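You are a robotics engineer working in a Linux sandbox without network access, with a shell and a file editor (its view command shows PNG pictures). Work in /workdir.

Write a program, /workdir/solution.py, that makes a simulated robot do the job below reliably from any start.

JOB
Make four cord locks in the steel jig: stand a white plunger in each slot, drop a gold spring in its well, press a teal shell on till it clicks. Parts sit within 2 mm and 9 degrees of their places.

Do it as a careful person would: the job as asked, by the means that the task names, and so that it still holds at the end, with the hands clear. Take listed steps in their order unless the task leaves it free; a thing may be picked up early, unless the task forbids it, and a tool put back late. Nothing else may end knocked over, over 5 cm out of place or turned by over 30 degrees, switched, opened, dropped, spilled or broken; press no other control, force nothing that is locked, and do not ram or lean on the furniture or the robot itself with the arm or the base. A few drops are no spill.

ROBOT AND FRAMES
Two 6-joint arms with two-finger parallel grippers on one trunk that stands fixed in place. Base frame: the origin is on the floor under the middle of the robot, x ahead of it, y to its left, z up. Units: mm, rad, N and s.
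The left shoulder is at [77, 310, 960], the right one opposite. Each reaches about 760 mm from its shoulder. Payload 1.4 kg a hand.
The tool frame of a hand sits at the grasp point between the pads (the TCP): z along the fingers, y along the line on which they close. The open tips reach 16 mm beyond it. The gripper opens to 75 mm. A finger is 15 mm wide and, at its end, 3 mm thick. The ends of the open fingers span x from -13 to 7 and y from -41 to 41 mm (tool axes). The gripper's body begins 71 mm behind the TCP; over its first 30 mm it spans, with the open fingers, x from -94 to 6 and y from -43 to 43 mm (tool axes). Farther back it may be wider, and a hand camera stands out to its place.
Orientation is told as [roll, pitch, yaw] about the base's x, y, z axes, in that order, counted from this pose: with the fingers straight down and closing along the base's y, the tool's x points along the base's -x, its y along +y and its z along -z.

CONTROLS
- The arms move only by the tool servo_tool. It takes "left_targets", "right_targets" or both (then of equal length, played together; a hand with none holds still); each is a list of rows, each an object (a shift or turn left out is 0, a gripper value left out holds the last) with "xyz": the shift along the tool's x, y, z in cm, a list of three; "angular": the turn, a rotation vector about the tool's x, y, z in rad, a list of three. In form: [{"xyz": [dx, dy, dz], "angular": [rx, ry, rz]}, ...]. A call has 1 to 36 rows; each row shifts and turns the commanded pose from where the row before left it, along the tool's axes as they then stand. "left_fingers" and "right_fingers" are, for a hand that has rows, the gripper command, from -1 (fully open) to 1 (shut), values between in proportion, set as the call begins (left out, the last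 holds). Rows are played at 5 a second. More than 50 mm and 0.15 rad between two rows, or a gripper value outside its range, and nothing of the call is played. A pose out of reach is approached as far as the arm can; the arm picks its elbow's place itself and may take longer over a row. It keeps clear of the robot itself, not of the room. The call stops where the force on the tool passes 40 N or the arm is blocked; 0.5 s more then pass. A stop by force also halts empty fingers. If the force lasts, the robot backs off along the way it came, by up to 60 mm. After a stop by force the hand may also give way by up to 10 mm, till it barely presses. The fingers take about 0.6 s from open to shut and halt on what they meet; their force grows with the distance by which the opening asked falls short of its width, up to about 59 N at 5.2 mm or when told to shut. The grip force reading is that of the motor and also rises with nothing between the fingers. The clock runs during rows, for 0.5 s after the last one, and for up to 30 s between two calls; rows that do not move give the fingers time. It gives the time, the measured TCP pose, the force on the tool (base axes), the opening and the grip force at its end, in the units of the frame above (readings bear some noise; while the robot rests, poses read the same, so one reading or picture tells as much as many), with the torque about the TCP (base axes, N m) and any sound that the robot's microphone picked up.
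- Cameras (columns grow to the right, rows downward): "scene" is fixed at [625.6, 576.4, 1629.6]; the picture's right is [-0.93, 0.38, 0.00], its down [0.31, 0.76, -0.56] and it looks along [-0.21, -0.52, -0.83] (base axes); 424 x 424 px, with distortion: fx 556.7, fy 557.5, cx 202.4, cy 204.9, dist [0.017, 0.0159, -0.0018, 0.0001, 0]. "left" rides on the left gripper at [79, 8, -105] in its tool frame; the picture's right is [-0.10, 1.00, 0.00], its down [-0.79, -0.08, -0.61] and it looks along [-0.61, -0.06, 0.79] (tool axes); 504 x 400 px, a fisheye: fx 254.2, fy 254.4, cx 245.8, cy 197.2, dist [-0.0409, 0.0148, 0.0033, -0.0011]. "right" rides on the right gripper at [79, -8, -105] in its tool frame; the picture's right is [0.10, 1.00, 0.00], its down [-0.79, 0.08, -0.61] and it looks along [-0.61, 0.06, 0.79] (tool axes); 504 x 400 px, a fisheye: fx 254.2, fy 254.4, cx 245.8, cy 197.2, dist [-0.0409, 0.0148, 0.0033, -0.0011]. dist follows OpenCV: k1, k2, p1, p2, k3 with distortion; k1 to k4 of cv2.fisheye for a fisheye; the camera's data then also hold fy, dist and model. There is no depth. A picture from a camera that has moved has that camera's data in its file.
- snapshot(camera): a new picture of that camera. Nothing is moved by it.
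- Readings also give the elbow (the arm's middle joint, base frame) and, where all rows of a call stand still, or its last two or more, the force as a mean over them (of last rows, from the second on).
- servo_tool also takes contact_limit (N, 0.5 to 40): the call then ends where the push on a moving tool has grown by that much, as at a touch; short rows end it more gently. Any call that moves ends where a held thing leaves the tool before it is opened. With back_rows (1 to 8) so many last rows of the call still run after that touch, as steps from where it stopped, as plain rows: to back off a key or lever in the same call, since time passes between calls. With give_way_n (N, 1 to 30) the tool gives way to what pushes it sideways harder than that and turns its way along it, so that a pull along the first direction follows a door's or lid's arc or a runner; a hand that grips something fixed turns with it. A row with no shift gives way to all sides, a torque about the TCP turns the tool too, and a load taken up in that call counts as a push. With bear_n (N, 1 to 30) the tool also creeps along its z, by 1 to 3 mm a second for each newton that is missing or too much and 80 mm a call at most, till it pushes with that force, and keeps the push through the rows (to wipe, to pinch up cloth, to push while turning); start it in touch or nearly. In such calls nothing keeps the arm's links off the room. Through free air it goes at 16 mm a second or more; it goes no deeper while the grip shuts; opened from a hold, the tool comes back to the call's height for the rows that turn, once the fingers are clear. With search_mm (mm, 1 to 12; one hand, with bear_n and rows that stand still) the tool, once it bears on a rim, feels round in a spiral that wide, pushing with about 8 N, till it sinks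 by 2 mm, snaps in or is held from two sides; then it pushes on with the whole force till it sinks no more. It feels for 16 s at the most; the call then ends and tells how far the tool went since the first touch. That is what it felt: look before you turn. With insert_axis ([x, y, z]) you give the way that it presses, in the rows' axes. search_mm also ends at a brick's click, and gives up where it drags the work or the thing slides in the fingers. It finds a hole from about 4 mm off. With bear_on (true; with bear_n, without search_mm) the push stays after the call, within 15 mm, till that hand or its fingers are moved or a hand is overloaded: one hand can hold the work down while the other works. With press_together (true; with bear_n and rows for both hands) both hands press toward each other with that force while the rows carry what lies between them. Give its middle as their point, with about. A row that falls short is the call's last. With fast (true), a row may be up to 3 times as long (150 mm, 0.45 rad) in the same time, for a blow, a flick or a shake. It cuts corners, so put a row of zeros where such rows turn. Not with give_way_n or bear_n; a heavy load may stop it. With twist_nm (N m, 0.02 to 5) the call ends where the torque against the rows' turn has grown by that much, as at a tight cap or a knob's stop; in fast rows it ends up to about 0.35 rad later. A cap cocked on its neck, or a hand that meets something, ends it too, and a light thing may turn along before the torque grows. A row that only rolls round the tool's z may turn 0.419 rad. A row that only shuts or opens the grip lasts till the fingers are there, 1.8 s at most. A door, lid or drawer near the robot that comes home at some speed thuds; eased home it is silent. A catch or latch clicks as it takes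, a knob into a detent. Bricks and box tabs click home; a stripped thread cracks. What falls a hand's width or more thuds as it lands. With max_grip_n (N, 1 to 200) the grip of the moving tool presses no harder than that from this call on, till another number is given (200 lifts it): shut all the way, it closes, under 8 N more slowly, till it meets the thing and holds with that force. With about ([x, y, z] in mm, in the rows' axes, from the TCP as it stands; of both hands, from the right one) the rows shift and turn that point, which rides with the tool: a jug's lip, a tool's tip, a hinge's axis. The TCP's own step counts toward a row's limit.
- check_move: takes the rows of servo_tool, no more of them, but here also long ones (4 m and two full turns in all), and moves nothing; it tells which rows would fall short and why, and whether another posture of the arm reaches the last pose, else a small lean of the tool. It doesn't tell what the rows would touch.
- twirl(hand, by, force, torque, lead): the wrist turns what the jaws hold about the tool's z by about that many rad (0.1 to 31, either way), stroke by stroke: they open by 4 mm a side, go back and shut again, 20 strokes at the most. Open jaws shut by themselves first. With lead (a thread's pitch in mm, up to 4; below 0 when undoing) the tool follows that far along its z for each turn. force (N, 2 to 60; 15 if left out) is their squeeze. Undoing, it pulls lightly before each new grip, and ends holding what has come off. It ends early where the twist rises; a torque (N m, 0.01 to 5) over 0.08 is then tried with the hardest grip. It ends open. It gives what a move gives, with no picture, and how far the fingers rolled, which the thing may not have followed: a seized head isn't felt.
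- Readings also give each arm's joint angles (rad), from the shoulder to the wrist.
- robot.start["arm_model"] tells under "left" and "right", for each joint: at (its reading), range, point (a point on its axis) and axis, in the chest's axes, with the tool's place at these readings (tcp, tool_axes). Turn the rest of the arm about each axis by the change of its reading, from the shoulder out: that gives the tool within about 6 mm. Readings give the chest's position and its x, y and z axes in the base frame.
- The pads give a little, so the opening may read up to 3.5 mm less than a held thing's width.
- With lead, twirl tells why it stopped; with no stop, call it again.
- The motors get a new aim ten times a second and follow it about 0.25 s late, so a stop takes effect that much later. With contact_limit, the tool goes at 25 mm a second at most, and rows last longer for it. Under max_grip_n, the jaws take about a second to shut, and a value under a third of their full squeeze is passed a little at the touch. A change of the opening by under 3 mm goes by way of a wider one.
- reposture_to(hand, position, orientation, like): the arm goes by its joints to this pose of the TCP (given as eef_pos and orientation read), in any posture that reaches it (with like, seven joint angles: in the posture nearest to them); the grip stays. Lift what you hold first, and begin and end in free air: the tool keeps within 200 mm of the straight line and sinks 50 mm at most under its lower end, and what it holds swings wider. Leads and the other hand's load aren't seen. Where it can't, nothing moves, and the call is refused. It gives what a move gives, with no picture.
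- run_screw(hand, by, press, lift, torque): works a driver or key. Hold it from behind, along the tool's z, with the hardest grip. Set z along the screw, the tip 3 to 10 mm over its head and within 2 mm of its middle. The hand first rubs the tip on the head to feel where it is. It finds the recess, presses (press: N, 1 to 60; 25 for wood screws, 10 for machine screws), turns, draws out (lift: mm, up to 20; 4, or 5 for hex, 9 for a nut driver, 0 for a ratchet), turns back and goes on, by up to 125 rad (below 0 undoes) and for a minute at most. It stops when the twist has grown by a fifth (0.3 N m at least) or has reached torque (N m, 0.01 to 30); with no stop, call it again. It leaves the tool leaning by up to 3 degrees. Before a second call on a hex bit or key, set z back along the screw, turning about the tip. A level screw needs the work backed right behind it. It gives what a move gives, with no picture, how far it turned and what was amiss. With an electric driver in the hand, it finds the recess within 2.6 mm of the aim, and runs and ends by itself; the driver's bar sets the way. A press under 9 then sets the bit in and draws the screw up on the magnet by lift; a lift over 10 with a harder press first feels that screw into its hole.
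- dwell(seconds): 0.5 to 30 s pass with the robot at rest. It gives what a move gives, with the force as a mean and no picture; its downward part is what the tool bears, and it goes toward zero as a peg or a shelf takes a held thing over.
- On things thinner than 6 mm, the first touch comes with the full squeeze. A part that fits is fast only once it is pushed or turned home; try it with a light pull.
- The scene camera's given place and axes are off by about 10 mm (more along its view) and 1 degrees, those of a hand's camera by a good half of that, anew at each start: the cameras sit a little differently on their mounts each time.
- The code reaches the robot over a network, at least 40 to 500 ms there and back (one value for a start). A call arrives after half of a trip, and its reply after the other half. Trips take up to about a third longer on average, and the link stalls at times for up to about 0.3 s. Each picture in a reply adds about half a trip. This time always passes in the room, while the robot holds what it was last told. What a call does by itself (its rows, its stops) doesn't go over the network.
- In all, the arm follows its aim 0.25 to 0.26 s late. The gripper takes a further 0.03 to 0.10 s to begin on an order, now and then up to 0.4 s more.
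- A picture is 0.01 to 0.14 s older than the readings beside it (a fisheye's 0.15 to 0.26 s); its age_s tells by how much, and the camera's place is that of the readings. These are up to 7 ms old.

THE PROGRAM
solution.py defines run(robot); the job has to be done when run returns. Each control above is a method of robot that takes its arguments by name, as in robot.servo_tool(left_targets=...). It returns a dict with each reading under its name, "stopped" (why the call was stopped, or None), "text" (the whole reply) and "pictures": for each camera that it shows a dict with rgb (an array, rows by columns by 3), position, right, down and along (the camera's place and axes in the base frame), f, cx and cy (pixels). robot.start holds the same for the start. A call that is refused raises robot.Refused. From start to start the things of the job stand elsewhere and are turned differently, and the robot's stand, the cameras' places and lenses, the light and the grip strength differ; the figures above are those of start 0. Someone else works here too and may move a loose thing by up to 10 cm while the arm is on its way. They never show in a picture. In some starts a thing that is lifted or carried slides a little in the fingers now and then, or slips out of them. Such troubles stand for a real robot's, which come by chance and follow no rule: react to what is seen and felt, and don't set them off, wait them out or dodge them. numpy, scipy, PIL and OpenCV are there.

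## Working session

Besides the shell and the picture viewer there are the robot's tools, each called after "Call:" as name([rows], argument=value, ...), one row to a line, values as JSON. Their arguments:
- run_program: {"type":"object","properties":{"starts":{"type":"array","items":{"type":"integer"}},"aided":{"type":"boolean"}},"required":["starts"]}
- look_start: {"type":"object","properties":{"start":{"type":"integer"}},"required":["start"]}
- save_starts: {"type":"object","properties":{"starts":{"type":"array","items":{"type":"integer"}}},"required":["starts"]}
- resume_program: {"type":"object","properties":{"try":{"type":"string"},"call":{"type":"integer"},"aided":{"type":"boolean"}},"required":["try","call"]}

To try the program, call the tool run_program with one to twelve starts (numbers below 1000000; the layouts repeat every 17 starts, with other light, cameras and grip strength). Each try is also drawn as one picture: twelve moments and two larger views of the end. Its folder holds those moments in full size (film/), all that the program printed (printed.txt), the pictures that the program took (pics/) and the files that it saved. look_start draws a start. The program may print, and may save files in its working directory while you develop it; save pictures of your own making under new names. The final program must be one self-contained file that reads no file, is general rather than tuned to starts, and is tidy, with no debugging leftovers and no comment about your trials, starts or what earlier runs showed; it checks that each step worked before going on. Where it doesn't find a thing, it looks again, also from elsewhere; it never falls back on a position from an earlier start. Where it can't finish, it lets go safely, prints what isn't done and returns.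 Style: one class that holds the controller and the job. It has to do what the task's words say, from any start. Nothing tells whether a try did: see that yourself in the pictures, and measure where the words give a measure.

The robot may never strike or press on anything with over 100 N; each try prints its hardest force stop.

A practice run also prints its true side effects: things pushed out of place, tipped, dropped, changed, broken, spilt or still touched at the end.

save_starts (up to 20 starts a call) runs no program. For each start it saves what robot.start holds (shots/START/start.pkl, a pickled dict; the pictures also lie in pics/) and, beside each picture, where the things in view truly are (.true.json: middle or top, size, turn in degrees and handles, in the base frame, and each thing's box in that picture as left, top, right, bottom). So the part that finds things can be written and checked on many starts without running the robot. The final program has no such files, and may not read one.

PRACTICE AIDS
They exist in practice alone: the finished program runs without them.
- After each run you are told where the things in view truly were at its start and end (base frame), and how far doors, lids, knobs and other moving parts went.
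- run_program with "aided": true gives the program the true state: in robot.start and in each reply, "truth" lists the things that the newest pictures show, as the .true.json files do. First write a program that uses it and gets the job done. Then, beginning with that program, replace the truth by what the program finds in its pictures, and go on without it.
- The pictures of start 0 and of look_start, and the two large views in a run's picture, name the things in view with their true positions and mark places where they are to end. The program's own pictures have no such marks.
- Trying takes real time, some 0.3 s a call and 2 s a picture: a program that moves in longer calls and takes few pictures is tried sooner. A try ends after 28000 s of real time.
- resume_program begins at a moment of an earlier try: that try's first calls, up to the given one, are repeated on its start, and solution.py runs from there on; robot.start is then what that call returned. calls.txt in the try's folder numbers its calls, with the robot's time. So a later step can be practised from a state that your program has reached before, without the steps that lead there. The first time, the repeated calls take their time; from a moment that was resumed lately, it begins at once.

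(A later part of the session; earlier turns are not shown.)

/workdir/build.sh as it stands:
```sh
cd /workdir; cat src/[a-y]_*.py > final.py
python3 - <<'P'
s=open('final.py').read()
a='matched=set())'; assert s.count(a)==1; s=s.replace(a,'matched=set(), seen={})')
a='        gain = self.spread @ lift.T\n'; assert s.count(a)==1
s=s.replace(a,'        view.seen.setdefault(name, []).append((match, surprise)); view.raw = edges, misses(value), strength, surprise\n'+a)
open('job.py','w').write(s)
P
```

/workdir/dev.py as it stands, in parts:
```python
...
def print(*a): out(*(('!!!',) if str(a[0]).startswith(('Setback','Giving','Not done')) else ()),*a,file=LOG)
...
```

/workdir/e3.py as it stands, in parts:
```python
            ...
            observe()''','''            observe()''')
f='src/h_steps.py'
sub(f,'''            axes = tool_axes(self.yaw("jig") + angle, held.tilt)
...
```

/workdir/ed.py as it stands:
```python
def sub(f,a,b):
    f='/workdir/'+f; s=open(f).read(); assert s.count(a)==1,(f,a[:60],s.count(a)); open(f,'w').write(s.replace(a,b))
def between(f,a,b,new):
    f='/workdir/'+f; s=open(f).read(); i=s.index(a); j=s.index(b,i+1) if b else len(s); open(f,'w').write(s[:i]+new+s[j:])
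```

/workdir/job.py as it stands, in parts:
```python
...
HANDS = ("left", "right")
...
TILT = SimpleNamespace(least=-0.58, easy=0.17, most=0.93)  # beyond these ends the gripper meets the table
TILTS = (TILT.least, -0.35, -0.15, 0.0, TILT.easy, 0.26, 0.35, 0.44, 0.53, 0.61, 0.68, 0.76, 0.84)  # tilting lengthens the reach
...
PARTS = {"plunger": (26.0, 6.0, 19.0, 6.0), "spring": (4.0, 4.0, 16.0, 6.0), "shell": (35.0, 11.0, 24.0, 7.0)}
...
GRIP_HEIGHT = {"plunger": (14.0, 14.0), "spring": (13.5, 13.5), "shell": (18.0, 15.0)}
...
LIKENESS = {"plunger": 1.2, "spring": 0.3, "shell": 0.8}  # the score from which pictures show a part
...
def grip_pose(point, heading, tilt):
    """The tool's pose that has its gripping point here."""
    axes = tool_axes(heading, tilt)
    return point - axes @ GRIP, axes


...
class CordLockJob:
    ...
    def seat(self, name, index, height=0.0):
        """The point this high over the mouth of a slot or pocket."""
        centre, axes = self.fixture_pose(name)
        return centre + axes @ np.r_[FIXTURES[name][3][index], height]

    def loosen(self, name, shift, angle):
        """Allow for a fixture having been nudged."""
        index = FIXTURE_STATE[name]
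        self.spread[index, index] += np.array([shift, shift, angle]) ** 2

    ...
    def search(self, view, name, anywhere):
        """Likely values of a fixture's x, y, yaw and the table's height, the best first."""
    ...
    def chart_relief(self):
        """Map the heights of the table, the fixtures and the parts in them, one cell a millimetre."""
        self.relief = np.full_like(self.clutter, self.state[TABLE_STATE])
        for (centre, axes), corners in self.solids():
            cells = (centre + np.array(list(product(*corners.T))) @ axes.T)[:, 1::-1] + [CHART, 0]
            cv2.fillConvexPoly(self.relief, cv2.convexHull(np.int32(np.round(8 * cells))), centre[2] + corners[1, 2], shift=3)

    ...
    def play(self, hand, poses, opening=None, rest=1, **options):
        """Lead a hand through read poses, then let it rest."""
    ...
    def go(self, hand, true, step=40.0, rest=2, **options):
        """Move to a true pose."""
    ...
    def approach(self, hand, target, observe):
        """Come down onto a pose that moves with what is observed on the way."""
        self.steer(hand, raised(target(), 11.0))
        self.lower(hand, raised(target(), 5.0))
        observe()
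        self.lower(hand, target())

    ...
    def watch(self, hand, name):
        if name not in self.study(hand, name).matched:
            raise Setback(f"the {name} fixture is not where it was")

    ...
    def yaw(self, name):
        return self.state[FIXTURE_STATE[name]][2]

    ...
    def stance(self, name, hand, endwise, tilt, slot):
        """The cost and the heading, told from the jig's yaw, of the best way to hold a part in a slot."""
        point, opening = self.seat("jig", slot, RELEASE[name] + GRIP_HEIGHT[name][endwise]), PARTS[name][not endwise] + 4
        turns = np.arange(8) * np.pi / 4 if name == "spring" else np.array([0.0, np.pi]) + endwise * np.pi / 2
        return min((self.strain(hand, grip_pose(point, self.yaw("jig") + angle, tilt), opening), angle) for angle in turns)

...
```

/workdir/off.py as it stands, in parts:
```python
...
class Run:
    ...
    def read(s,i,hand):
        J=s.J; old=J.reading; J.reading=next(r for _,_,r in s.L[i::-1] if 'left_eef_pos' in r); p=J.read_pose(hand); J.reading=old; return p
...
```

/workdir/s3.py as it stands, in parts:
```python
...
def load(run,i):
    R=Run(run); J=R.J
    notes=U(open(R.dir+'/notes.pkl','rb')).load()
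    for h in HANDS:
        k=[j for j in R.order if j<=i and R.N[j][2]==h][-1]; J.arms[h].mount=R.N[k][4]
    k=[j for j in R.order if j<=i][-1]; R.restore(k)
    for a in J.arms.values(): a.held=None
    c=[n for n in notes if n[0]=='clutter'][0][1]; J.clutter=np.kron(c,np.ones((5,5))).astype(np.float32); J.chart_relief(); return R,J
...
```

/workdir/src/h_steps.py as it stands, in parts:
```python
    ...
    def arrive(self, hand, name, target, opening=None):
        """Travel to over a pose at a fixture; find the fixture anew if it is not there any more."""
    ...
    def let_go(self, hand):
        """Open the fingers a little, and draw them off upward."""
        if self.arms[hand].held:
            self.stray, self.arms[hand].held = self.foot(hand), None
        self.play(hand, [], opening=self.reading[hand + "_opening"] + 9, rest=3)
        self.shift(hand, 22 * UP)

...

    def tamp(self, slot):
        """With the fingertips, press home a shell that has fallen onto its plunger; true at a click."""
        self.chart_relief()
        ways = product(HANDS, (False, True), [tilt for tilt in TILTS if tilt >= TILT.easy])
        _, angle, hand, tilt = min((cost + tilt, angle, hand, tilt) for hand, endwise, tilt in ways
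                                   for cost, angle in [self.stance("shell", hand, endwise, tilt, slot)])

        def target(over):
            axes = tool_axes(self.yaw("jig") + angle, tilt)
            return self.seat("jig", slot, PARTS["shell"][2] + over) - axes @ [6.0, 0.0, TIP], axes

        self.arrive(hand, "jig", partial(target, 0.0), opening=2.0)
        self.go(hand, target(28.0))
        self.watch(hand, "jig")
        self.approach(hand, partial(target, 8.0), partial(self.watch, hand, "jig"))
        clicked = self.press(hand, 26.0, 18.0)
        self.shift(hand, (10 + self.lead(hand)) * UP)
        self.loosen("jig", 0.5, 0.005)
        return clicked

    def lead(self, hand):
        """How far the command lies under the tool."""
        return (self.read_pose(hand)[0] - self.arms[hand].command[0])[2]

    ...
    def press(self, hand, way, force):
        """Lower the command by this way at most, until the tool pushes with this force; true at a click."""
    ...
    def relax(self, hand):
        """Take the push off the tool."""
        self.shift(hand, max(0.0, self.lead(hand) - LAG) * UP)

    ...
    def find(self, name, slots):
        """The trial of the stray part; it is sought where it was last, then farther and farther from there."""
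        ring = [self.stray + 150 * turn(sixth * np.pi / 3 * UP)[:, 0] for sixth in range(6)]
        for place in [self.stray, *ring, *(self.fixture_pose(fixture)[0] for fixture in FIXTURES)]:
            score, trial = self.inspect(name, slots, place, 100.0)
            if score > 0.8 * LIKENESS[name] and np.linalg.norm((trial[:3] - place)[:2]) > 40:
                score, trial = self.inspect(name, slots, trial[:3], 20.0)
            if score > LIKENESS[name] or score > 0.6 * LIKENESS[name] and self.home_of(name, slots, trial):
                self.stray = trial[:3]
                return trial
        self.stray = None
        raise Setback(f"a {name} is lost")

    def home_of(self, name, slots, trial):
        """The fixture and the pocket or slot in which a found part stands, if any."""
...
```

```bash
cd /workdir; python3 - <<'P'
import pickle,glob,numpy as np
for d in sorted(glob.glob('runs/02[0-3]_start*')):
    try: L=pickle.load(open(d+'/log.pkl','rb'))
    except Exception as e: continue
    for n,k,r in L[::-1]:
        T=[t for t in r.get('truth') or [] if t['name']=='teal shell']
        if len(T)==4: break
    print(d[5:],len(L),[(t['centre'][2],t['tilt']) for t in T])
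P
sed -n 284,296p runs/023_start110/dev.txt | cut -c1-330;  sed -n 84,96p runs/023_start115/dev.txt | cut -c1-330
```

```text
020_start1 300 [(763.0, 0), (763.0, 0), (763.0, 0), (763.0, 0)]
020_start2 310 [(763.0, 0), (763.0, 0), (763.0, 0), (763.0, 0)]
020_start3 296 [(763.0, 0), (763.0, 0), (763.0, 0), (763.0, 0)]
020_start4 310 [(763.0, 0), (763.0, 0), (763.0, 0), (763.0, 0)]
020_start5 310 [(763.0, 0), (763.0, 0), (763.0, 0), (763.0, 0)]
021_start70 519 [(773.0, 0), (773.0, 0), (773.0, 0), (773.0, 0)]
021_start73 546 [(773.0, 0), (773.0, 0), (773.0, 0), (773.0, 0)]
021_start74 3359 [(773.0, 0), (773.0, 0), (752.0, 0), (773.0, 0)]
021_start75 512 [(773.0, 0), (773.0, 0), (773.0, 0), (773.0, 0)]
021_start76 520 [(773.0, 0), (773.0, 0), (773.0, 0), (773.0, 0)]
021_start77 517 [(773.0, 0), (773.0, 0), (773.0, 0), (773.0, 0)]
021_start79 566 [(773.0, 0), (773.0, 0), (773.0, 0), (773.0, 0)]
021_start80 520 [(773.0, 0), (773.0, 0), (773.0, 0), (773.0, 0)]
021_start81 515 [(773.0, 0), (773.0, 0), (773.0, 0), (773.0, 0)]
021_start84 546 [(773.0, 0), (773.0, 0), (773.0, 0), (773.0, 0)]
022_start100 637 [(773.0, 0), (773.0, 0), (773.0, 0), (773.0, 0)]
022_start85 1701 [(763.0, 0), (773.0, 0), (778.0, 1), (773.0, 0)]
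022_start86 639 [(773.0, 0), (773.0, 0), (773.0, 0), (773.0, 0)]
022_start87 727 [(773.0, 0), (773.0, 0), (773.0, 0), (773.0, 0)]
022_start88 811 [(773.0, 0), (773.0, 0), (773.0, 0), (773.0, 0)]
022_start89 1204 [(746.0, 90), (773.0, 0), (773.0, 0), (773.0, 0)]
022_start90 1701 [(801.0, 1), (773.0, 0), (773.0, 0), (773.0, 0)]
022_start91 881 [(773.0, 0), (773.0, 0), (773.0, 0), (773.0, 0)]
022_start95 1431 [(763.0, 0), (773.0, 0), (773.0, 0), (773.0, 0)]
022_start99 1251 [(752.0, 180), (773.0, 0), (752.0, 0), (773.0, 0)]
023_start101 830 [(773.0, 0), (773.0, 0), (773.0, 0), (773.0, 0)]
023_start103 716 [(763.0, 0), (773.0, 0), (773.0, 0), (773.0, 0)]
023_start104 889 [(773.0, 0), (773.0, 0), (773.0, 13), (773.0, 0)]
023_start105 902 [(763.0, 0), (773.0, 0), (773.0, 0), (773.0, 0)]
023_start106 721 [(773.0, 0), (773.0, 13), (773.0, 0), (773.0, 0)]
023_start107 692 [(773.0, 0), (773.0, 0), (773.0, 0), (773.0, 0)]
023_start109 945 [(773.0, 0), (773.0, 0), (773.0, 0), (763.0, 0)]
023_start110 998 [(773.0, 0), (773.0, 0), (773.0, 0), (773.0, 0)]
023_start111 851 [(773.0, 0), (773.0, 0), (773.0, 0), (773.0, 0)]
023_start113 972 [(773.0, 0), (773.0, 0), (773.0, 0), (773.0, 0)]
023_start114 803 [(773.0, 0), (773.0, 0), (773.0, 0), (773.0, 0)]
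023_start115 831 [(773.0, 0), (773.0, 13), (773.0, 0), (773.0, 0)]
  look 267 l plunger plu:0.98/2.3 0.0s 
    268 l t 391.2 [388.1, 154.5, 790.4] F [-0.2, 0.9, -0.1] op 17.0 0.0  
    269 l t 392.1 [388.0, 153.7, 788.2] F [0.5, 0.5, 1.0] op 17.0 0.1  
    270 l t 393.0 [387.5, 154.4, 786.5] F [0.1, -0.2, 1.3] op 17.0 0.1  
    271 l t 393.9 [387.3, 154.8, 785.4] F [0.3, -0.2, 0.4] op 17.0 0.1  
  look 272 l plunger plu:0.99/2.8 0.0s 
    273 l t 395.0 [387.9, 154.5, 782.2] F [-0.9, 1.1, 1.5] op 17.0 0.0  
    274 l t 395.9 [387.5, 154.5, 781.2] F [-0.8, 0.4, 1.3] op 17.0 0.1  
    275 l t 397.0 [387.7, 153.7, 780.7] F [-1.3, 0.8, 0.6] op 7.7 0.1  
    276 l t 397.9 [388.8, 153.7, 782.5] F [0.8, 0.4, 1.7] op 5.0 53.0 stopped in row 1 (left hand): the force on the tool passed its limit at 40 N (the readings are from after the stop); the commanded pose is now the measured one 
    277 l t 399.2 [388.8, 153.7, 782.5] F [0.3, 0.2, 3.2] op 5.0 52.5  
  look 278 l plunger plu:0.99/1.2 0.0s 
    279 l t 401.1 [387.6, 154.3, 795.4] F [0.6, -0.3, -1.3] op 5.0 53.0  
    76 l t 137.2 [354.9, 225.5, 792.0] F [-1.8, 0.2, 1.3] op 17.0 0.1  
    77 l t 138.2 [355.7, 224.0, 790.5] F [-0.1, 1.2, 0.4] op 17.0 0.0  
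    78 l t 139.2 [354.0, 224.7, 788.2] F [0.3, 0.1, 0.7] op 17.0 0.0  
    79 l t 140.2 [354.0, 224.7, 786.6] F [-0.8, -0.4, 1.1] op 17.0 0.1  
  look 80 l plunger plu:0.97/1.1 jig:0.98/1.7 0.1s 
    81 l t 141.8 [354.0, 224.3, 783.6] F [-0.4, -0.5, 0.6] op 17.0 0.0  
    82 l t 142.8 [354.1, 224.0, 781.2] F [-0.6, -0.4, 1.0] op 17.0 0.1  
    83 l t 143.8 [353.9, 224.6, 780.4] F [-0.4, -0.4, 1.1] op 8.4 0.0  
    84 l t 144.8 [356.9, 221.5, 781.8] F [1.9, -1.1, 5.5] op 5.1 55.9 stopped in row 1 (left hand): the force on the tool passed its limit at 40 N (the readings are from after the stop); the commanded pose is now the measured one 
    85 l t 146.2 [356.7, 221.5, 781.8] F [1.1, -0.6, 5.6] op 5.1 56.3  
  look 86 l plunger plu:0.99/2.8 jig:0.98/2.9 0.1s 
    87 l t 148.5 [353.9, 223.2, 793.7] F [0.7, -0.6, -1.3] op 5.1 56.1  
  look 88 l plunger plu:0.98/1.0 jig:0.98/1.9 0.1s foot [31.47 26.94  6.22] ERR plunger [-0.59  1.02  0.72] true [354.0, 231.0, 773.0] -96.0 1
```

```bash
cd /workdir; cat t31.py; cat o4.py; python3 o4.py 023_start103 321 325 329 333; grep -h '^SEEN shell' runs/02[1-3]*/dev.txt | awk '{print $4}' | sort -n | head -8 | tr '\n' ' '; echo; grep -h '^SEEN spring' runs/02[1-3]*/dev.txt | awk '{print $4}' | sort -n | head -12 | tr '\n' ' '
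```

```text
from t25 import *
import warnings; warnings.simplefilter('ignore')
rng=np.random.default_rng(int(sys.argv[1])); SL=CordLockJob.standing
def exact_level(J,P):
    z=np.full(len(P),740.0)
    for (c,A),k in J.solids():
        k=k.copy()
        if k[1,2]>0.5: k[:,:2]-=np.sign(k[:,:2]-k[:,:2].mean(0))*1.5
        L=(P-c)@A; ins=np.all((L[:,:2]>k[0,:2])&(L[:,:2]<k[1,:2]),1); z=np.where(ins,np.maximum(z,c[2]+k[1,2]),z)
    return z
for it in range(int(sys.argv[2])):
    s=rng.choice([0,1,2,3,4,5,6,7,8,9,11,12,13,14,15,16]); J=prep(s); k=rng.integers(3); name=list(PARTS)[k]; n=rng.integers(4); J.stages=[k]*4
    for q in list(PARTS)[:k]: J.stock[q]=[]
    order=list(rng.permutation(4)); pk=list(rng.permutation(4))
    for q in order[:n]: J.stages[q]+=1
    J.stock[name]=[int(p) for p in pk[n+1:]]; slots=[int(q) for q in order[n:]]; a,b=J.seat(name,pk[n]),J.seat('jig',order[n]); f=np.clip(rng.uniform(-1,2.2),0,1); L,W,H,_=PARTS[name]
    while True:
        an=rng.uniform(0,6.3); c=a+f*(b-a)+rng.uniform(0,55)*np.array([np.cos(an),np.sin(an),0]); yaw=rng.uniform(0,6.3); mode=rng.choice(['flat','flat','flat','flat','stand','down'])
        t=np.r_[c,yaw,{'flat':np.pi/2}.get(mode,0),np.pi*(mode=='down')]; A=trial_pose(t)[1]
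        z=exact_level(J,c+(np.mgrid[-.5:.6:.125,-.5:.6:.25,-.5:.6:.125].reshape(3,-1).T*[L,W,H]*0.9)@A.T); z0=exact_level(J,c[None])[0]
        if z.max()<=z0 and z0<761 and not J.charted(J.clutter,c): break
    t[2]=z0+extent(name,A[2]); t=J.settle(name,t); t0=time.time()
    o,sl=chain(J,name,slots,SimpleNamespace(name=name,pocket=None,trial=t))
    fx=J.nearest_fixture(c); print('OK  ' if sl is not None else 'FAIL',s,name,mode,fx,relative(trial_pose(t),J.fixture_pose(fx))[0].round(),round(np.degrees(yaw-J.yaw(fx))%360),c[:2].round(),o,round(time.time()-t0),flush=True)
from off import *
R=Run(sys.argv[1]); save('pics/m.png',grid([overlay(R,int(i),(0,0,504,400),1.3) for i in sys.argv[2:]],2))
0.90 0.92 0.93 0.96 1.04 1.06 1.08 1.13 
0.41 0.48 0.48 0.51 0.52 0.52 0.52 0.53 0.53 0.54 0.57 0.57 
```

View /workdir/pics/m.png

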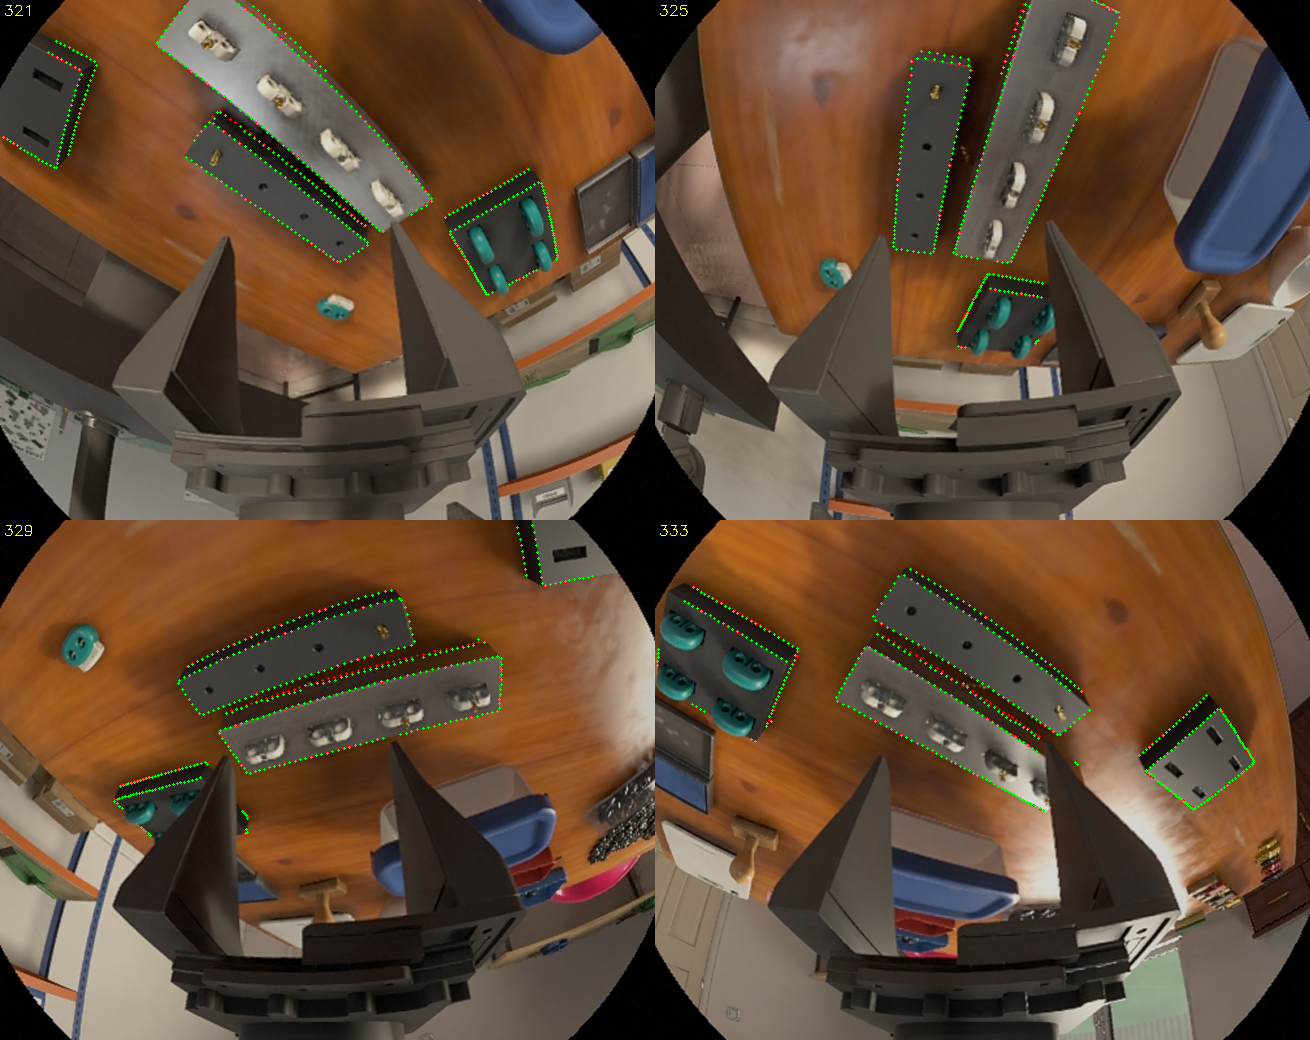

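```bash
cd /workdir; cat t25.py | head -40; (timeout 560 python3 t31.py 11 70 > o_a.txt 2>&1 &) ; timeout 560 python3 t31.py 12 70 > o_b.txt 2>&1; sleep 5; cat o_a.txt o_b.txt | wc -l; grep -h FAIL o_a.txt o_b.txt | cut -c1-200
```

```text
from reach import *
def prep(s):
    J,T=layout(s%17); off=np.r_[np.random.default_rng(s).uniform(-12,12,2),0]*(s>16); J.state[44:56]+=np.tile(off,4); J.clutter=np.zeros((CHART,2*CHART),np.float32)
    for n,t in T.items():
        if n.startswith('finished') or n.startswith('lidded') or n.startswith('ink'):
            x,y=np.int32(t['centre'][:2]); r=25 if n[0]=='f' else 55; J.clutter[x-r:x+r,y+CHART-r:y+CHART+r]=40 if n[0]!='l' else 70
    return J
def landed(J,name,g,pose):
    c,A=compose(pose,g.hold)
    if name!='spring' and A[2,2]<0.99 and abs(A[2,1])>0.45:
        y=np.sign(A[2,1])*UP; x=unit(A[:,0]*[1,1,0]); A=np.c_[x,y,np.cross(x,y)]; c=np.r_[c[:2],740+PARTS[name][1]/2]
    e=Rotation.from_matrix(A).as_euler('ZXY'); return SimpleNamespace(name=name,pocket=None,trial=J.settle(name,np.r_[c,e]))
def chain(J,name,slots,stray=None):
    o=''
    for k in range(6):
        parts=([stray] if stray else [])+[SimpleNamespace(name=name,pocket=p) for p in J.stock[name]]
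        try: part,g,sl,goal=J.plan(parts,slots)
        except Setback as e: return o+'X',None
        o+=f"{g.hand[0]}{'E' if g.endwise else ''}{np.degrees(g.tilt):.0f}"+('n' if g.opening-g.span<10 else '')
        if part.pocket is not None: J.stock[name].remove(part.pocket)
        if sl is not None:
            c=g.cost+J.stance(name,g.hand,g.endwise,g.tilt,sl)[0]
            return o+(f'({c:.1f})' if c>0.8 else ''),sl
        stray=landed(J,name,g,goal); o+='>'
    return o+'LOOP',None
if __name__=='__main__':
  import warnings; warnings.simplefilter('ignore')
  for s in map(int,sys.argv[1:]):
    J=prep(s); o=''; t0=time.time(); J.chart_relief(); n=len(J.free_spots())
    for k,name in enumerate(PARTS):
        slots=[0,1,2,3]; o+=' |'
        while slots:
            a,sl=chain(J,name,slots); o+=' '+a
            if sl is None: break
            slots.remove(sl); J.stages[sl]+=1
    print(s%17,n,o,round(time.time()-t0),flush=True)
140
FAIL 4 spring flat spring [-15. -21. -16.] 62 [304. 130.] X 0
FAIL 11 spring stand jig [75. -6.  8.] 31 [ 509. -135.] X 0
FAIL 14 spring flat jig [ 42.  29. -19.] 256 [ 658. -101.] X 0
FAIL 0 shell flat jig [-40.  41. -15.] 307 [633. -91.] X 1
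FAIL 0 spring down jig [-98. -17. -13.] 139 [579. -30.] X 1
```

```bash
cd /workdir; cp -r src src_bak6; python3 - <<'P'
from ed import *
s=open('src/h_steps.py').read()
a=s.index('    def tamp(self, slot):'); b=s.index('    def lead(self, hand):')
s=s[:a]+'''    def tamp(self, slot):
        """Grip a shell that has fallen onto its plunger, which sets both upright, and press it home; true at a click."""
        self.chart_relief()
        ways = product(HANDS, (False, True), [tilt for tilt in TILTS if tilt >= TILT.easy])
        _, angle, hand, endwise, tilt = min((cost + tilt + 2 * endwise, angle, hand, endwise, tilt) for hand, endwise, tilt in ways
                                            for cost, angle in [self.stance("shell", hand, endwise, tilt, slot)])

        def target(over):
            return grip_pose(self.seat("jig", slot, GRIP_HEIGHT["shell"][endwise] + over), self.yaw("jig") + angle, tilt)

        self.arrive(hand, "jig", partial(target, 0.0), PARTS["shell"][not endwise] + (7.0 if endwise else 19.0))
        self.go(hand, target(25.0))
        self.watch(hand, "jig")
        self.approach(hand, partial(target, 2.0), partial(self.watch, hand, "jig"))
        self.play(hand, [], opening=0.0, rest=5)
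        clicked = bool(self.reading.get("heard")) or self.press(hand, 26.0, 20.0)
        self.relax(hand)
        self.let_go(hand)
        self.loosen("jig", 0.5, 0.005)
        return clicked

'''+s[b:]
open('src/h_steps.py','w').write(s)
P
cat src/c_vision.py src/d_filter.py | head -240
```

```text
    # ---------------------------------------------------------------- pictures

    def make_view(self, hand, picture):
        read = self.read_pose(hand)
        view = SimpleNamespace(
            hand=hand, image=np.asarray(picture["rgb"], np.float32), read=read, posture=self.posture(hand, read),
            opening=self.reading[hand + "_opening"], focal=np.array([picture["f"], picture["fy"]]),
            centre=np.array([picture["cx"], picture["cy"]]), dist=np.array(picture["dist"]), matched=set())
        self.mask_gripper(view)
        return view

    @staticmethod
    def project(view, camera, points):
        """Fisheye pixels of points, for a camera pose in the same frame."""
        local = (points - camera[0]) @ camera[1]
        radius = np.hypot(local[..., 0], local[..., 1]) + 1e-9
        angle = np.arctan2(radius, local[..., 2])
        angle = angle * np.polyval(np.r_[view.dist[::-1], 1.0], angle ** 2)
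        return local[..., :2] * (angle / radius)[..., None] * view.focal + view.centre

    @staticmethod
    def rays(view, camera, pixels):
        plane = (np.asarray(pixels, float) - view.centre) / view.focal
        radius = np.linalg.norm(plane, axis=-1, keepdims=True) + 1e-9
        angle = radius
        for _ in range(6):
            angle = radius / np.polyval(np.r_[view.dist[::-1], 1.0], angle ** 2)
        return np.concatenate([plane / radius * np.sin(angle), np.cos(angle)], -1) @ camera[1].T

    def fill_hull(self, mask, view, camera, points, value=0, margin=0):
        hull = cv2.convexHull(np.round(self.project(view, camera, np.array(points)) * 8).astype(np.int32))
        cv2.fillConvexPoly(mask, hull, value, shift=3)
        if margin:
            cv2.polylines(mask, [hull], True, value, 2 * margin + 1, shift=3)

    def mask_gripper(self, view):
        """Mark the pixels that show the room, not the gripper or the lens's rim."""
        view.free = np.zeros(view.image.shape[:2], np.uint8)
        cv2.circle(view.free, tuple(int(c) for c in view.centre), 262, 1, -1)
        view.free[[0, 1, -2, -1]] = view.free[:, [0, 1, -2, -1]] = 0
        camera = self.arms[view.hand].mount
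        for sign in (-1, 1):
            for levels in ((TIP, -13.0), (-13.0, -55.0)):
                corners = [(x, sign * (view.opening / 2 + y), z) for z in levels for x in (7.0, finger_back(z))
                           for y in (0.0, finger_thickness(z))]
                self.fill_hull(view.free, view, camera, corners, margin=3)
        wide = max(50.0, view.opening / 2 + 26)
        body = [(x, y, z) for x in (8.0, -90.0) for y in np.linspace(-wide, wide, 7) for z in (-54.0, -150.0)]
        self.fill_hull(view.free, view, camera, body, margin=3)
        if held := self.arms[view.hand].held:
            corners = np.mgrid[-0.5:1, -0.5:1, 0:2].reshape(3, -1).T * PARTS[held.name][:3]
            self.fill_hull(view.free, view, camera, held.pose[0] + corners @ held.pose[1].T, margin=3)

    @staticmethod
    def is_free(mask, pixels):
        columns, rows = np.moveaxis(np.round(pixels).astype(int), -1, 0)
        return mask[np.clip(rows, 0, mask.shape[0] - 1), np.clip(columns, 0, mask.shape[1] - 1)] > 0

    def find_edges(self, view, camera, edges, reach):
        """For each edge point, the strongest colour step within reach pixels across the edge."""
        points, tangents, normals = edges
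        pixels = self.project(view, camera, points)
        along = unit(self.project(view, camera, points + 0.1 * tangents) - pixels)
        across = along[:, ::-1] * [1, -1]
        across *= np.sign(((self.project(view, camera, points + 0.1 * normals) - pixels) * across).sum(1))[:, None]
        offsets = np.arange(-reach - 2, reach + 2.01, 0.25)
        line = pixels[:, None] + offsets[:, None] * across[:, None]
        profile = np.mean([sample(view.image, line + a * along[:, None]) for a in (-1.5, -0.5, 0.5, 1.5)], 0)
        slope = 4 * np.linalg.norm(ndimage.gaussian_filter1d(profile, 2.4, axis=1, order=1, mode="nearest"), axis=2)
        peaks = (slope >= np.roll(slope, 1, 1)) & (slope > np.roll(slope, -1, 1)) & (np.abs(offsets) <= reach)
        best = np.argmax(peaks * np.sqrt(slope) * np.exp(-0.5 * (offsets / reach) ** 2), 1)
        rows, index = np.arange(len(best)), np.clip(best, 1, len(offsets) - 2)
        before, peak, after = (slope[rows, index + k] for k in (-1, 0, 1))
        offset = offsets[index] + 0.125 * (before - after) / np.minimum(before - 2 * peak + after, -1e-6)
        return pixels + np.where(best > 0, offset, 0)[:, None] * across, across, np.where(best > 0, peak, 0.0)

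    def calibrate_fingers(self, views):
        """Place a hand's camera relative to its fingertips, from pictures at different openings."""
        arm = self.arms[views[0].hand]
        levels = np.r_[np.arange(12.0, -11, -2), np.arange(-17.0, -48, -4)]
        models = []
        for view in views:
            points, tangents, normals = [], [], []
            for sign in (-1, 1):
                for z in levels:
                    points.append((7.0, sign * (view.opening / 2 + finger_thickness(z)), z))
                    tangents.append((0.0, sign * (finger_thickness(z + 1) - finger_thickness(z)), 1.0))
                    normals.append((0.0, sign, 0.0))
                points += [(5.5, sign * (view.opening / 2 + 0.9), TIP)] * 3
                tangents += [(0.0, 1.0, 0.0)] * 3
                normals += [(1.0, 0.0, 1.0)] * 3
            models.append([np.array(part, float) for part in (points, tangents, normals)])

        def mount(change):
            return turn(change[3:]) @ (arm.mount[0] + change[:3]), turn(change[3:]) @ arm.mount[1]

        steps = np.arange(-15.0, 15.1, 1.0)
        shifts = np.stack(np.meshgrid(steps, steps, steps[::2]), -1).reshape(-1, 3) @ arm.mount[1].T
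        score = -np.linalg.norm(shifts, axis=1) * 0.002
        for view, (points, tangents, _) in zip(views, models):
            along = self.project(view, arm.mount, points + tangents) - self.project(view, arm.mount, points)
            angle = 2 * np.arctan2(along[:, 0], -along[:, 1])
            field = sample(edge_field(view.image, 1.0), self.project(view, arm.mount, points - shifts[:, None]))
            score = score + (field[..., 0] * np.cos(angle) + field[..., 1] * np.sin(angle)).mean(1) / len(views)
        change, prior = np.r_[shifts[np.argmax(score)], 0, 0, 0], np.diag(1 / np.repeat([8.0, 0.008], 3) ** 2)
        for reach in (4, 3, 2, 2):
            marks = [self.find_edges(view, mount(change), model, reach) for view, model in zip(views, models)]
            strength = np.concatenate([np.minimum(mark[2] / 15, 1) ** 2 for mark in marks])

            def misses(value):
                return np.concatenate([((self.project(view, mount(value), model[0]) - mark[0]) * mark[1]).sum(1)
                                       for view, model, mark in zip(views, models, marks)])

            for _ in range(3):
                miss = misses(change)
                slopes = np.stack([(misses(change + h) - miss) / h.sum() for h in np.diag([.01] * 3 + [1e-4] * 3)], 1)
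                weighted = slopes.T * strength / (1 + (miss / (reach / 4)) ** 2) ** 2 / 0.5 ** 2
                change = change - np.linalg.solve(weighted @ slopes + prior, weighted @ miss + prior @ change)
        if np.mean((np.abs(misses(change)) < 0.8) & (strength > 0.1)) < 0.55:
            return False
        arm.mount = mount(change)
        for view in views:
            self.mask_gripper(view)
        return True

    # ---------------------------------------------------------------- filter

    def drift(self, view):
        """Forget the part of the arm's error that holds only near the last look."""
        arm, index = self.arms[view.hand], ARM_STATE[view.hand][16:]
        way = distance(view.read, arm.last_view.read) if arm.last_view else np.inf
        keep = 0.9 * np.exp(-way / 80)
        load = max(2.5 if way < 5 and not arm.last_view.matched else 1.0, abs(self.push(view.hand)) / 4)
        self.state[index] *= keep
        self.spread[index] *= keep
        self.spread[:, index] *= keep
        self.spread[index, index] += (load ** 2 - keep ** 2) * ARM_SPREAD[16:] ** 2
        view.followed = arm.last_view.matched or arm.last_view.followed if way < 110 else set()
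        arm.last_view = view

    def camera_on(self, view, name, state):
        """The camera's pose in a fixture's frame."""
        return relative(self.camera_at(view.hand, view.posture, state), self.fixture_pose(name, state))

    def standing(self, name):
        """The parts that stand in a fixture: their kinds, and their lower and upper corners in its frame."""
        if name == "jig":
            items = [(kind, slot, SEATED[kind]) for slot in range(4) for kind in list(PARTS)[:self.stages[slot]]]
        else:
            items = [(name, pocket, -PARTS[name][3]) for pocket in self.stock[name]]
        return [(kind, np.r_[FIXTURES[name][3][index], foot] + BOX * np.add(PARTS[kind][:3], [3, 3, 0]))
                for kind, index, foot in items]

    def visible_edges(self, view, name, camera):
        """The points on a fixture's edges that the camera can see; the outer ones stand against the table."""
        length, width, height, seats = FIXTURES[name]
        points, tangents, normals = outline(length, width)
        face = view.focal[0] * height * ((camera[0] - points) * normals).sum(1) / ((camera[0] - points) ** 2).sum(1)
        thin = (face > 0.3) & (face < 5) & (name != "jig")
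        top, foot = ~thin, thin | (face >= 5)
        parts = [(points[top], tangents[top], normals[top]), (points[foot] - height * UP, tangents[foot], normals[foot])]
        if name == "jig":
            points, tangents, normals = outline(*SLOT, step=2.0)
            for rim in (points + np.r_[seat, 0] for seat in seats):
                near = (unit(camera[0] - rim) * normals).sum(1) > 0.3
                parts.append((rim[near], tangents[near], normals[near]))
        edges = [np.concatenate([part[k] for part in parts]) for k in range(3)]
        kind = np.concatenate([np.full(len(part[0]), min(k, 2)) for k, part in enumerate(parts)])
        outer = kind == 1
        outer[:top.sum()] = face[top] < 5
        sides = np.c_[edges[2][:, :2] > 0, edges[2][:, :2] < 0]
        biases = np.hstack([np.c_[kind == k, sides * (kind == k)[:, None]] * np.repeat(EDGE_BIAS[k], [1, 4]) for k in range(3)])
        sight = camera[0] - edges[0]
        away = np.linalg.norm(sight, axis=1)
        shown = self.is_free(view.free, self.project(view, camera, edges[0])) & (away < SIGHT)
        for _, corners in self.standing(name):
            enter, leave = np.sort((corners[:, None] - edges[0]) / (sight + 1e-9), 0)
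            shown &= np.maximum(enter.max(1), 0) > leave.min(1)
        return SimpleNamespace(model=[part[shown] for part in edges], kind=kind[shown], outer=outer[shown],
                               nearness=np.minimum(1, 200 / away[shown]) ** 2, biases=biases[shown],
                               size=np.maximum(1, 200 / away[shown]).sum())

    def fit(self, view, name, guess, followed):
        """How well a fixture's edges match a picture, and the filter's state and spread that follow from them.

        Few edges will do for a fixture that has been followed from picture to picture.
        """
        index = np.r_[ARM_STATE[view.hand], FIXTURE_STATE[name], TABLE_STATE]
        state = self.state.copy()
        if guess is not None:
            state[index[-4:]] = guess

        def twist(value):
            position, axes = relative(self.camera_on(view, name, value), base)
            return np.r_[position, turn_of(axes)]

        def misses(value):
            camera = base[0] + base[1] @ value[:3], base[1] @ turn(value[3:6])
            return ((self.project(view, camera, edges.model[0]) - marks) * across).sum(1) + biases @ value[6:]

        for reach in (7, 5, 3, 2, 3):
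            base = self.camera_on(view, name, state)
            edges = self.visible_edges(view, name, base)
            weight, biases = np.array(EDGE_WEIGHT)[edges.kind] * edges.nearness, edges.biases
            if len(weight) < 16 or edges.size < 30 and not followed:
                return 0.0, None
            marks, across, strength = self.find_edges(view, base, edges.model, reach)
            value = np.zeros(6 + biases.shape[1])
            one, lift = np.eye(len(value)), np.zeros((len(value), len(state)))
            lift[:6, index] = np.stack([twist(state + 1e-4 * h) for h in np.eye(len(state))[index]], 1) / 1e-4
            expected, spread = lift @ (self.state - state), lift @ self.spread @ lift.T
            spread[6:, 6:] = one[6:, 6:]
            for scale in (reach / 2, reach / 4, reach / 6):
                miss = misses(value)
                slopes = np.c_[np.stack([misses(value + h) - miss for h in 1e-4 * one[:6]], 1) / 1e-4, biases]
                weighted = slopes.T * weight * np.minimum(strength / 8, 1) ** 2 / (1 + (miss / scale) ** 2) ** 2 / 0.6 ** 2
                information = weighted @ slopes
                pull = np.linalg.solve(one + information @ spread, weighted @ (slopes @ (value - expected) - miss))
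                value = expected + spread @ pull
            state = self.state + self.spread @ lift.T @ pull
        hits = (np.abs(misses(value)) < np.where(edges.kind == 1, 2.6, 1.5)) & (strength > np.where(edges.outer, 5.0, 2.5))
        counts = edges.nearness * [np.where(edges.outer, 1.0, np.where(hits, 0.7, 0.2)), np.where(edges.kind == 1, 0.3, 1.0)]
        ends, credit = edges.model[2][:, 0] != 0, 2.0 * followed
        match = np.min([((counts * hits) @ side + credit) / (counts @ side + credit + 0.3) for side in (ends, ~ends)], 0).max()
        surprise = np.sqrt(pull @ spread @ pull)
        gain = self.spread @ lift.T
        after = self.spread - gain @ np.linalg.solve(one + information @ spread, information) @ gain.T
        return match - 0.1 * max(0.0, surprise - 4), (state, (after + after.T) / 2)

    def accept(self, fit, needed):
        if fit[0] >= needed:
            self.state, self.spread = fit[1]
        return fit[0] >= needed
```

```bash
cd /workdir; cat insp.py; grep -h 'INSPECT plunger' runs/02[1-3]*/dev.txt | python3 -c "
import sys,re,numpy as np
for l in sys.stdin:
    m=re.search(r'plunger \[(.*?)\] (\S+) .*score (\S+) \[(.*?)\].*TRUE (.*)',l)
    if not m: continue
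    p=np.array(m[1].split(),float); q=np.array(m[4].split(),float); t=re.search(r'\[\(\[(.*?)\]',m[5]); ok=bool(t) and np.linalg.norm(np.array(t[1].split(','),float)-q)<6
    print('T' if ok else 'F',m[3],m[2],int(np.linalg.norm((p-q)[:2])))
" | sort | awk '{printf "%s:%s/%s/%s ", $1,$2,$3,$4}'
```

```text
from off import *
NM={'plunger':'white plunger','spring':'gold spring','shell':'teal shell'}
def cases(pattern,kinds=('shell',)):
    for d in sorted(sum([glob.glob(f'runs/{a}*') for a in pattern],[])):
        try: notes=U(open(d+'/notes.pkl','rb')).load()
        except Exception: continue
        I=[n for n in notes if n[0]=='inspect' and n[1] in kinds and n[7] is not None and len(n[5])>=2]
        if not I: continue
        R=Run(d[5:]); J=R.J; cl=[n for n in notes if n[0]=='clutter']; J.clutter=np.kron(cl[0][1],np.ones((5,5))).astype(np.float32)
        fix={}
        for n in I:
            _,name,slots,place,radius,ids,sc,t=n
            for _,_,r in R.L[:ids[-1]+1]:
                for x in r.get('truth') or []: fix[x['name']]=x
            views=[R.view(i) for i in ids]; R.restore(ids[-1]); fx=J.nearest_fixture(t[:3]); F=fix.get('steel jig' if fx=='jig' else fx+' holder')
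            y=np.radians(F['yaw']); y+=np.pi*np.round((J.yaw(fx)-y)/np.pi); W=(np.r_[F['centre'][:2],740+FIXTURES[fx][2]],turn(y*UP))
            T=[x for i in ids for x in R.L[i][2].get('truth') or [] if x['name']==NM[name]]
            if not T: continue
            loc=lambda x: compose(J.fixture_pose(fx),relative((np.array(x['centre'],float),np.eye(3)),W))[0]
            x=min(T,key=lambda x:np.linalg.norm(loc(x)-t[:3]))
            if np.linalg.norm(loc(x)-t[:3])>10: continue
            yield SimpleNamespace(run=d[5:],R=R,J=J,name=name,ids=ids,views=views,t=t,sc=sc,true=x,centre=loc(x),yaw=np.radians(x['yaw'])+J.yaw(fx)-y,place=place,slots=slots,radius=radius)
def zoom(J,s,p,r=22,size=150):
    u=J.project(s.view,s.camera,p[None])[0]; k=r*254/np.linalg.norm(p-s.camera[0])
    M=np.array([[2*k/size,0,u[0]-k],[0,2*k/size,u[1]-k]]); im=cv2.warpAffine(s.view.image,M,(size,size),flags=cv2.WARP_INVERSE_MAP|cv2.INTER_CUBIC)
    return np.ascontiguousarray(255*(np.clip(im,0,255)/255)**0.75),lambda P:(J.project(s.view,s.camera,P)-u+k)*size/(2*k)
F:0.51/100.0/96 F:0.52/100.0/99 F:0.53/100.0/43 F:0.54/100.0/33 F:0.56/100.0/31 F:0.57/100.0/53 F:0.62/100.0/79 F:0.63/100.0/75 F:0.74/100.0/100 F:0.78/100.0/112 F:0.79/100.0/101 F:0.80/100.0/148 F:0.82/100.0/124 F:0.83/100.0/118 F:0.84/100.0/57 F:0.84/20.0/9 F:0.91/100.0/58 F:0.93/100.0/97 F:1.01/20.0/16 F:1.02/100.0/77 F:1.03/20.0/17 F:1.05/20.0/19 F:1.11/100.0/71 F:1.12/100.0/78 F:1.18/100.0/98 F:1.22/100.0/101 F:1.25/100.0/83 F:1.40/100.0/4 F:1.40/100.0/5 F:1.41/20.0/34 F:1.52/100.0/13 T:0.74/100.0/124 T:0.85/100.0/66 T:0.86/100.0/14 T:0.91/100.0/12 T:0.91/100.0/48 T:0.91/20.0/6 T:0.93/100.0/17 T:1.00/20.0/10 T:1.03/100.0/10 T:1.03/100.0/74 T:1.03/100.0/85 T:1.04/20.0/11 T:1.07/100.0/11 T:1.07/100.0/9 T:1.18/100.0/19 T:1.24/100.0/77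 T:1.32/100.0/10 T:1.51/100.0/8 T:1.57/100.0/11 T:1.58/100.0/10 T:1.64/100.0/1 T:1.64/100.0/9 T:1.65/100.0/6 T:1.66/100.0/8 T:1.66/100.0/8 T:1.70/100.0/12 T:1.76/100.0/3 T:1.79/100.0/11 T:1.79/100.0/18 T:1.81/100.0/17 T:1.82/100.0/19 T:1.82/100.0/8 T:1.82/100.0/8 T:1.83/100.0/17 T:1.83/100.0/7 T:1.84/100.0/17 T:1.85/100.0/17 T:1.85/100.0/5 T:1.86/100.0/19 T:1.87/100.0/16 T:1.89/100.0/19 T:1.97/100.0/7 T:2.00/100.0/8 T:2.01/100.0/66 T:2.07/100.0/22 T:2.08/100.0/24 T:2.09/100.0/15 T:2.10/100.0/21 T:2.10/100.0/33 T:2.11/100.0/22 T:2.11/20.0/12 
```

```bash
cd /workdir; for k in spring shell; do echo; echo $k; grep -h "INSPECT $k" runs/02[1-3]*/dev.txt | python3 -c "
import sys,re,numpy as np
for l in sys.stdin:
    m=re.search(r'INSPECT \w+ \[(.*?)\] (\S+) .*score (\S+) \[(.*?)\].*TRUE (.*)',l)
    if not m: continue
    p=np.array(m[1].split(),float); q=np.array(m[4].split(),float); t=re.search(r'\[\(\[(.*?)\]',m[5]); ok=bool(t) and np.linalg.norm(np.array(t[1].split(','),float)-q)<8
    if not ok or float(m[3])<(0.5 if 'spring' in l else 1.0): print('T' if ok else 'F',m[3],m[2][:-2],int(np.linalg.norm((p-q)[:2])))
" | sort | awk '{printf "%s:%s/%s/%s ", $1,$2,$3,$4}'; done
```

```text
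spring
F:0.69/100/4 T:0.39/100/9 T:0.40/100/10 T:0.40/100/8 
shell
F:0.49/100/64 F:0.67/20/12 F:0.67/20/8 F:0.83/20/16 F:0.94/20/11 F:0.94/20/4 F:0.96/20/12 F:0.98/100/46 F:1.04/100/49 F:1.15/100/41 F:1.16/100/95 F:1.16/20/16 F:1.17/100/29 F:1.18/20/16 F:1.22/100/57 F:1.23/100/2 F:1.23/100/21 F:1.23/100/88 F:1.32/100/52 F:1.34/100/60 F:1.35/20/11 F:1.46/100/65 T:0.96/100/7 T:0.97/100/7 T:0.97/100/8 T:0.98/100/12 
```

```bash
cd /workdir; grep "INSPECT shell" runs/02[2-3]*/dev.txt | python3 -c "
import sys,re,numpy as np
for l in sys.stdin:
    m=re.search(r'INSPECT \w+ \[(.*?)\] (\S+) .*score (\S+) \[(.*?)\].*TRUE (.*)',l)
    if not m: continue
    p=np.array(m[1].split(),float); q=np.array(m[4].split(),float); t=re.search(r'\[\(\[(.*?)\]',m[5]); ok=bool(t) and np.linalg.norm(np.array(t[1].split(','),float)-q)<8
    if not ok: print(l[5:18],m[3],q,m[5][:60])
"; python3 - <<'P'
from ed import *
sub('src/h_steps.py','''        """The trial of the stray part; it is sought where it was last, then farther and farther from there."""
''','''        """The trial of the stray part; it is sought where it was last, then farther and farther from there.

        A faint likeness will do in a pocket or slot, and for the first few grasps also where the part was lost.
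        """
''')
sub('src/h_steps.py','''            if score > LIKENESS[name] or score > 0.6 * LIKENESS[name] and self.home_of(name, slots, trial):
''','''            if score > LIKENESS[name] or score > 0.6 * LIKENESS[name] and (
                    self.home_of(name, slots, trial) or self.setbacks < 4 and np.linalg.norm((trial[:3] - self.stray)[:2]) < 35):
''')
P
sh build.sh; grep -n "out of the left arm" -B12 runs/023_start115/dev.txt | cut -c1-200
```

```text
022_start85/d 1.17 [ 586.1 -152.1  782.6] [([594.0, -152.0, 775.0], -94.0, 13)] 3s
022_start89/d 1.32 [407.7 -22.  746.2] [] 6s
022_start89/d 1.35 [410.5 -18.6 752.3] [] 3s
022_start89/d 1.23 [407.  -24.3 746.2] [] 6s
022_start99/d 1.23 [ 550.7 -130.5  762.9] [] 3s
022_start99/d 0.67 [ 549.  -130.4  764.2] [] 2s
022_start99/d 0.49 [ 550.5 -132.   766.7] [] 2s
022_start99/d 1.46 [ 589.9 -306.5  752.7] [] 4s
022_start99/d 0.94 [ 590.2 -309.9  751. ] [] 2s
698-    656 l t 939.2 [379.6, -149.7, 802.6] F [-2.2, 2.6, 0.9] op 21.5 0.1  
699-    657 l t 940.2 [379.4, -149.2, 801.7] F [0.4, -0.7, 1.4] op 21.5 0.0  
700-  look 658 l shell she:0.99/2.1 0.0s 
701-    659 l t 941.7 [379.6, -148.8, 799.5] F [-0.6, 0.2, 1.1] op 21.5 0.1  
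702-    660 l t 942.7 [379.4, -149.2, 796.5] F [-2.7, 2.3, -0.3] op 21.5 0.0  
703-    661 l t 943.9 [379.9, -149.5, 796.5] F [0.8, -1.3, 1.2] op 13.4 0.1  
704-    662 l t 945.5 [380.5, -148.8, 796.7] F [-1.4, 1.9, 0.0] op 9.9 55.9  
705-  look 663 l shell she:0.99/1.3 0.0s 
706-    664 l t 947.8 [381.4, -149.8, 808.6] F [2.2, -2.4, -1.5] op 9.9 56.1  
707-  look 665 l shell she:0.99/1.6 0.0s foot [30.83 25.11  4.69] ERR shell [0.22 0.94 0.69] true [389.0, -134.0, 774.0] -64.0 2
708-    666 l t 949.5 [381.5, -149.9, 832.0] F [-0.5, 1.5, -1.8] op 9.9 56.3  
709-    667 l t 951.2 [378.5, -149.1, 883.0] F [-0.2, 1.4, -1.4] op 9.9 55.7  
710:!!! Setback: a pose is out of the left arm's reach.
```

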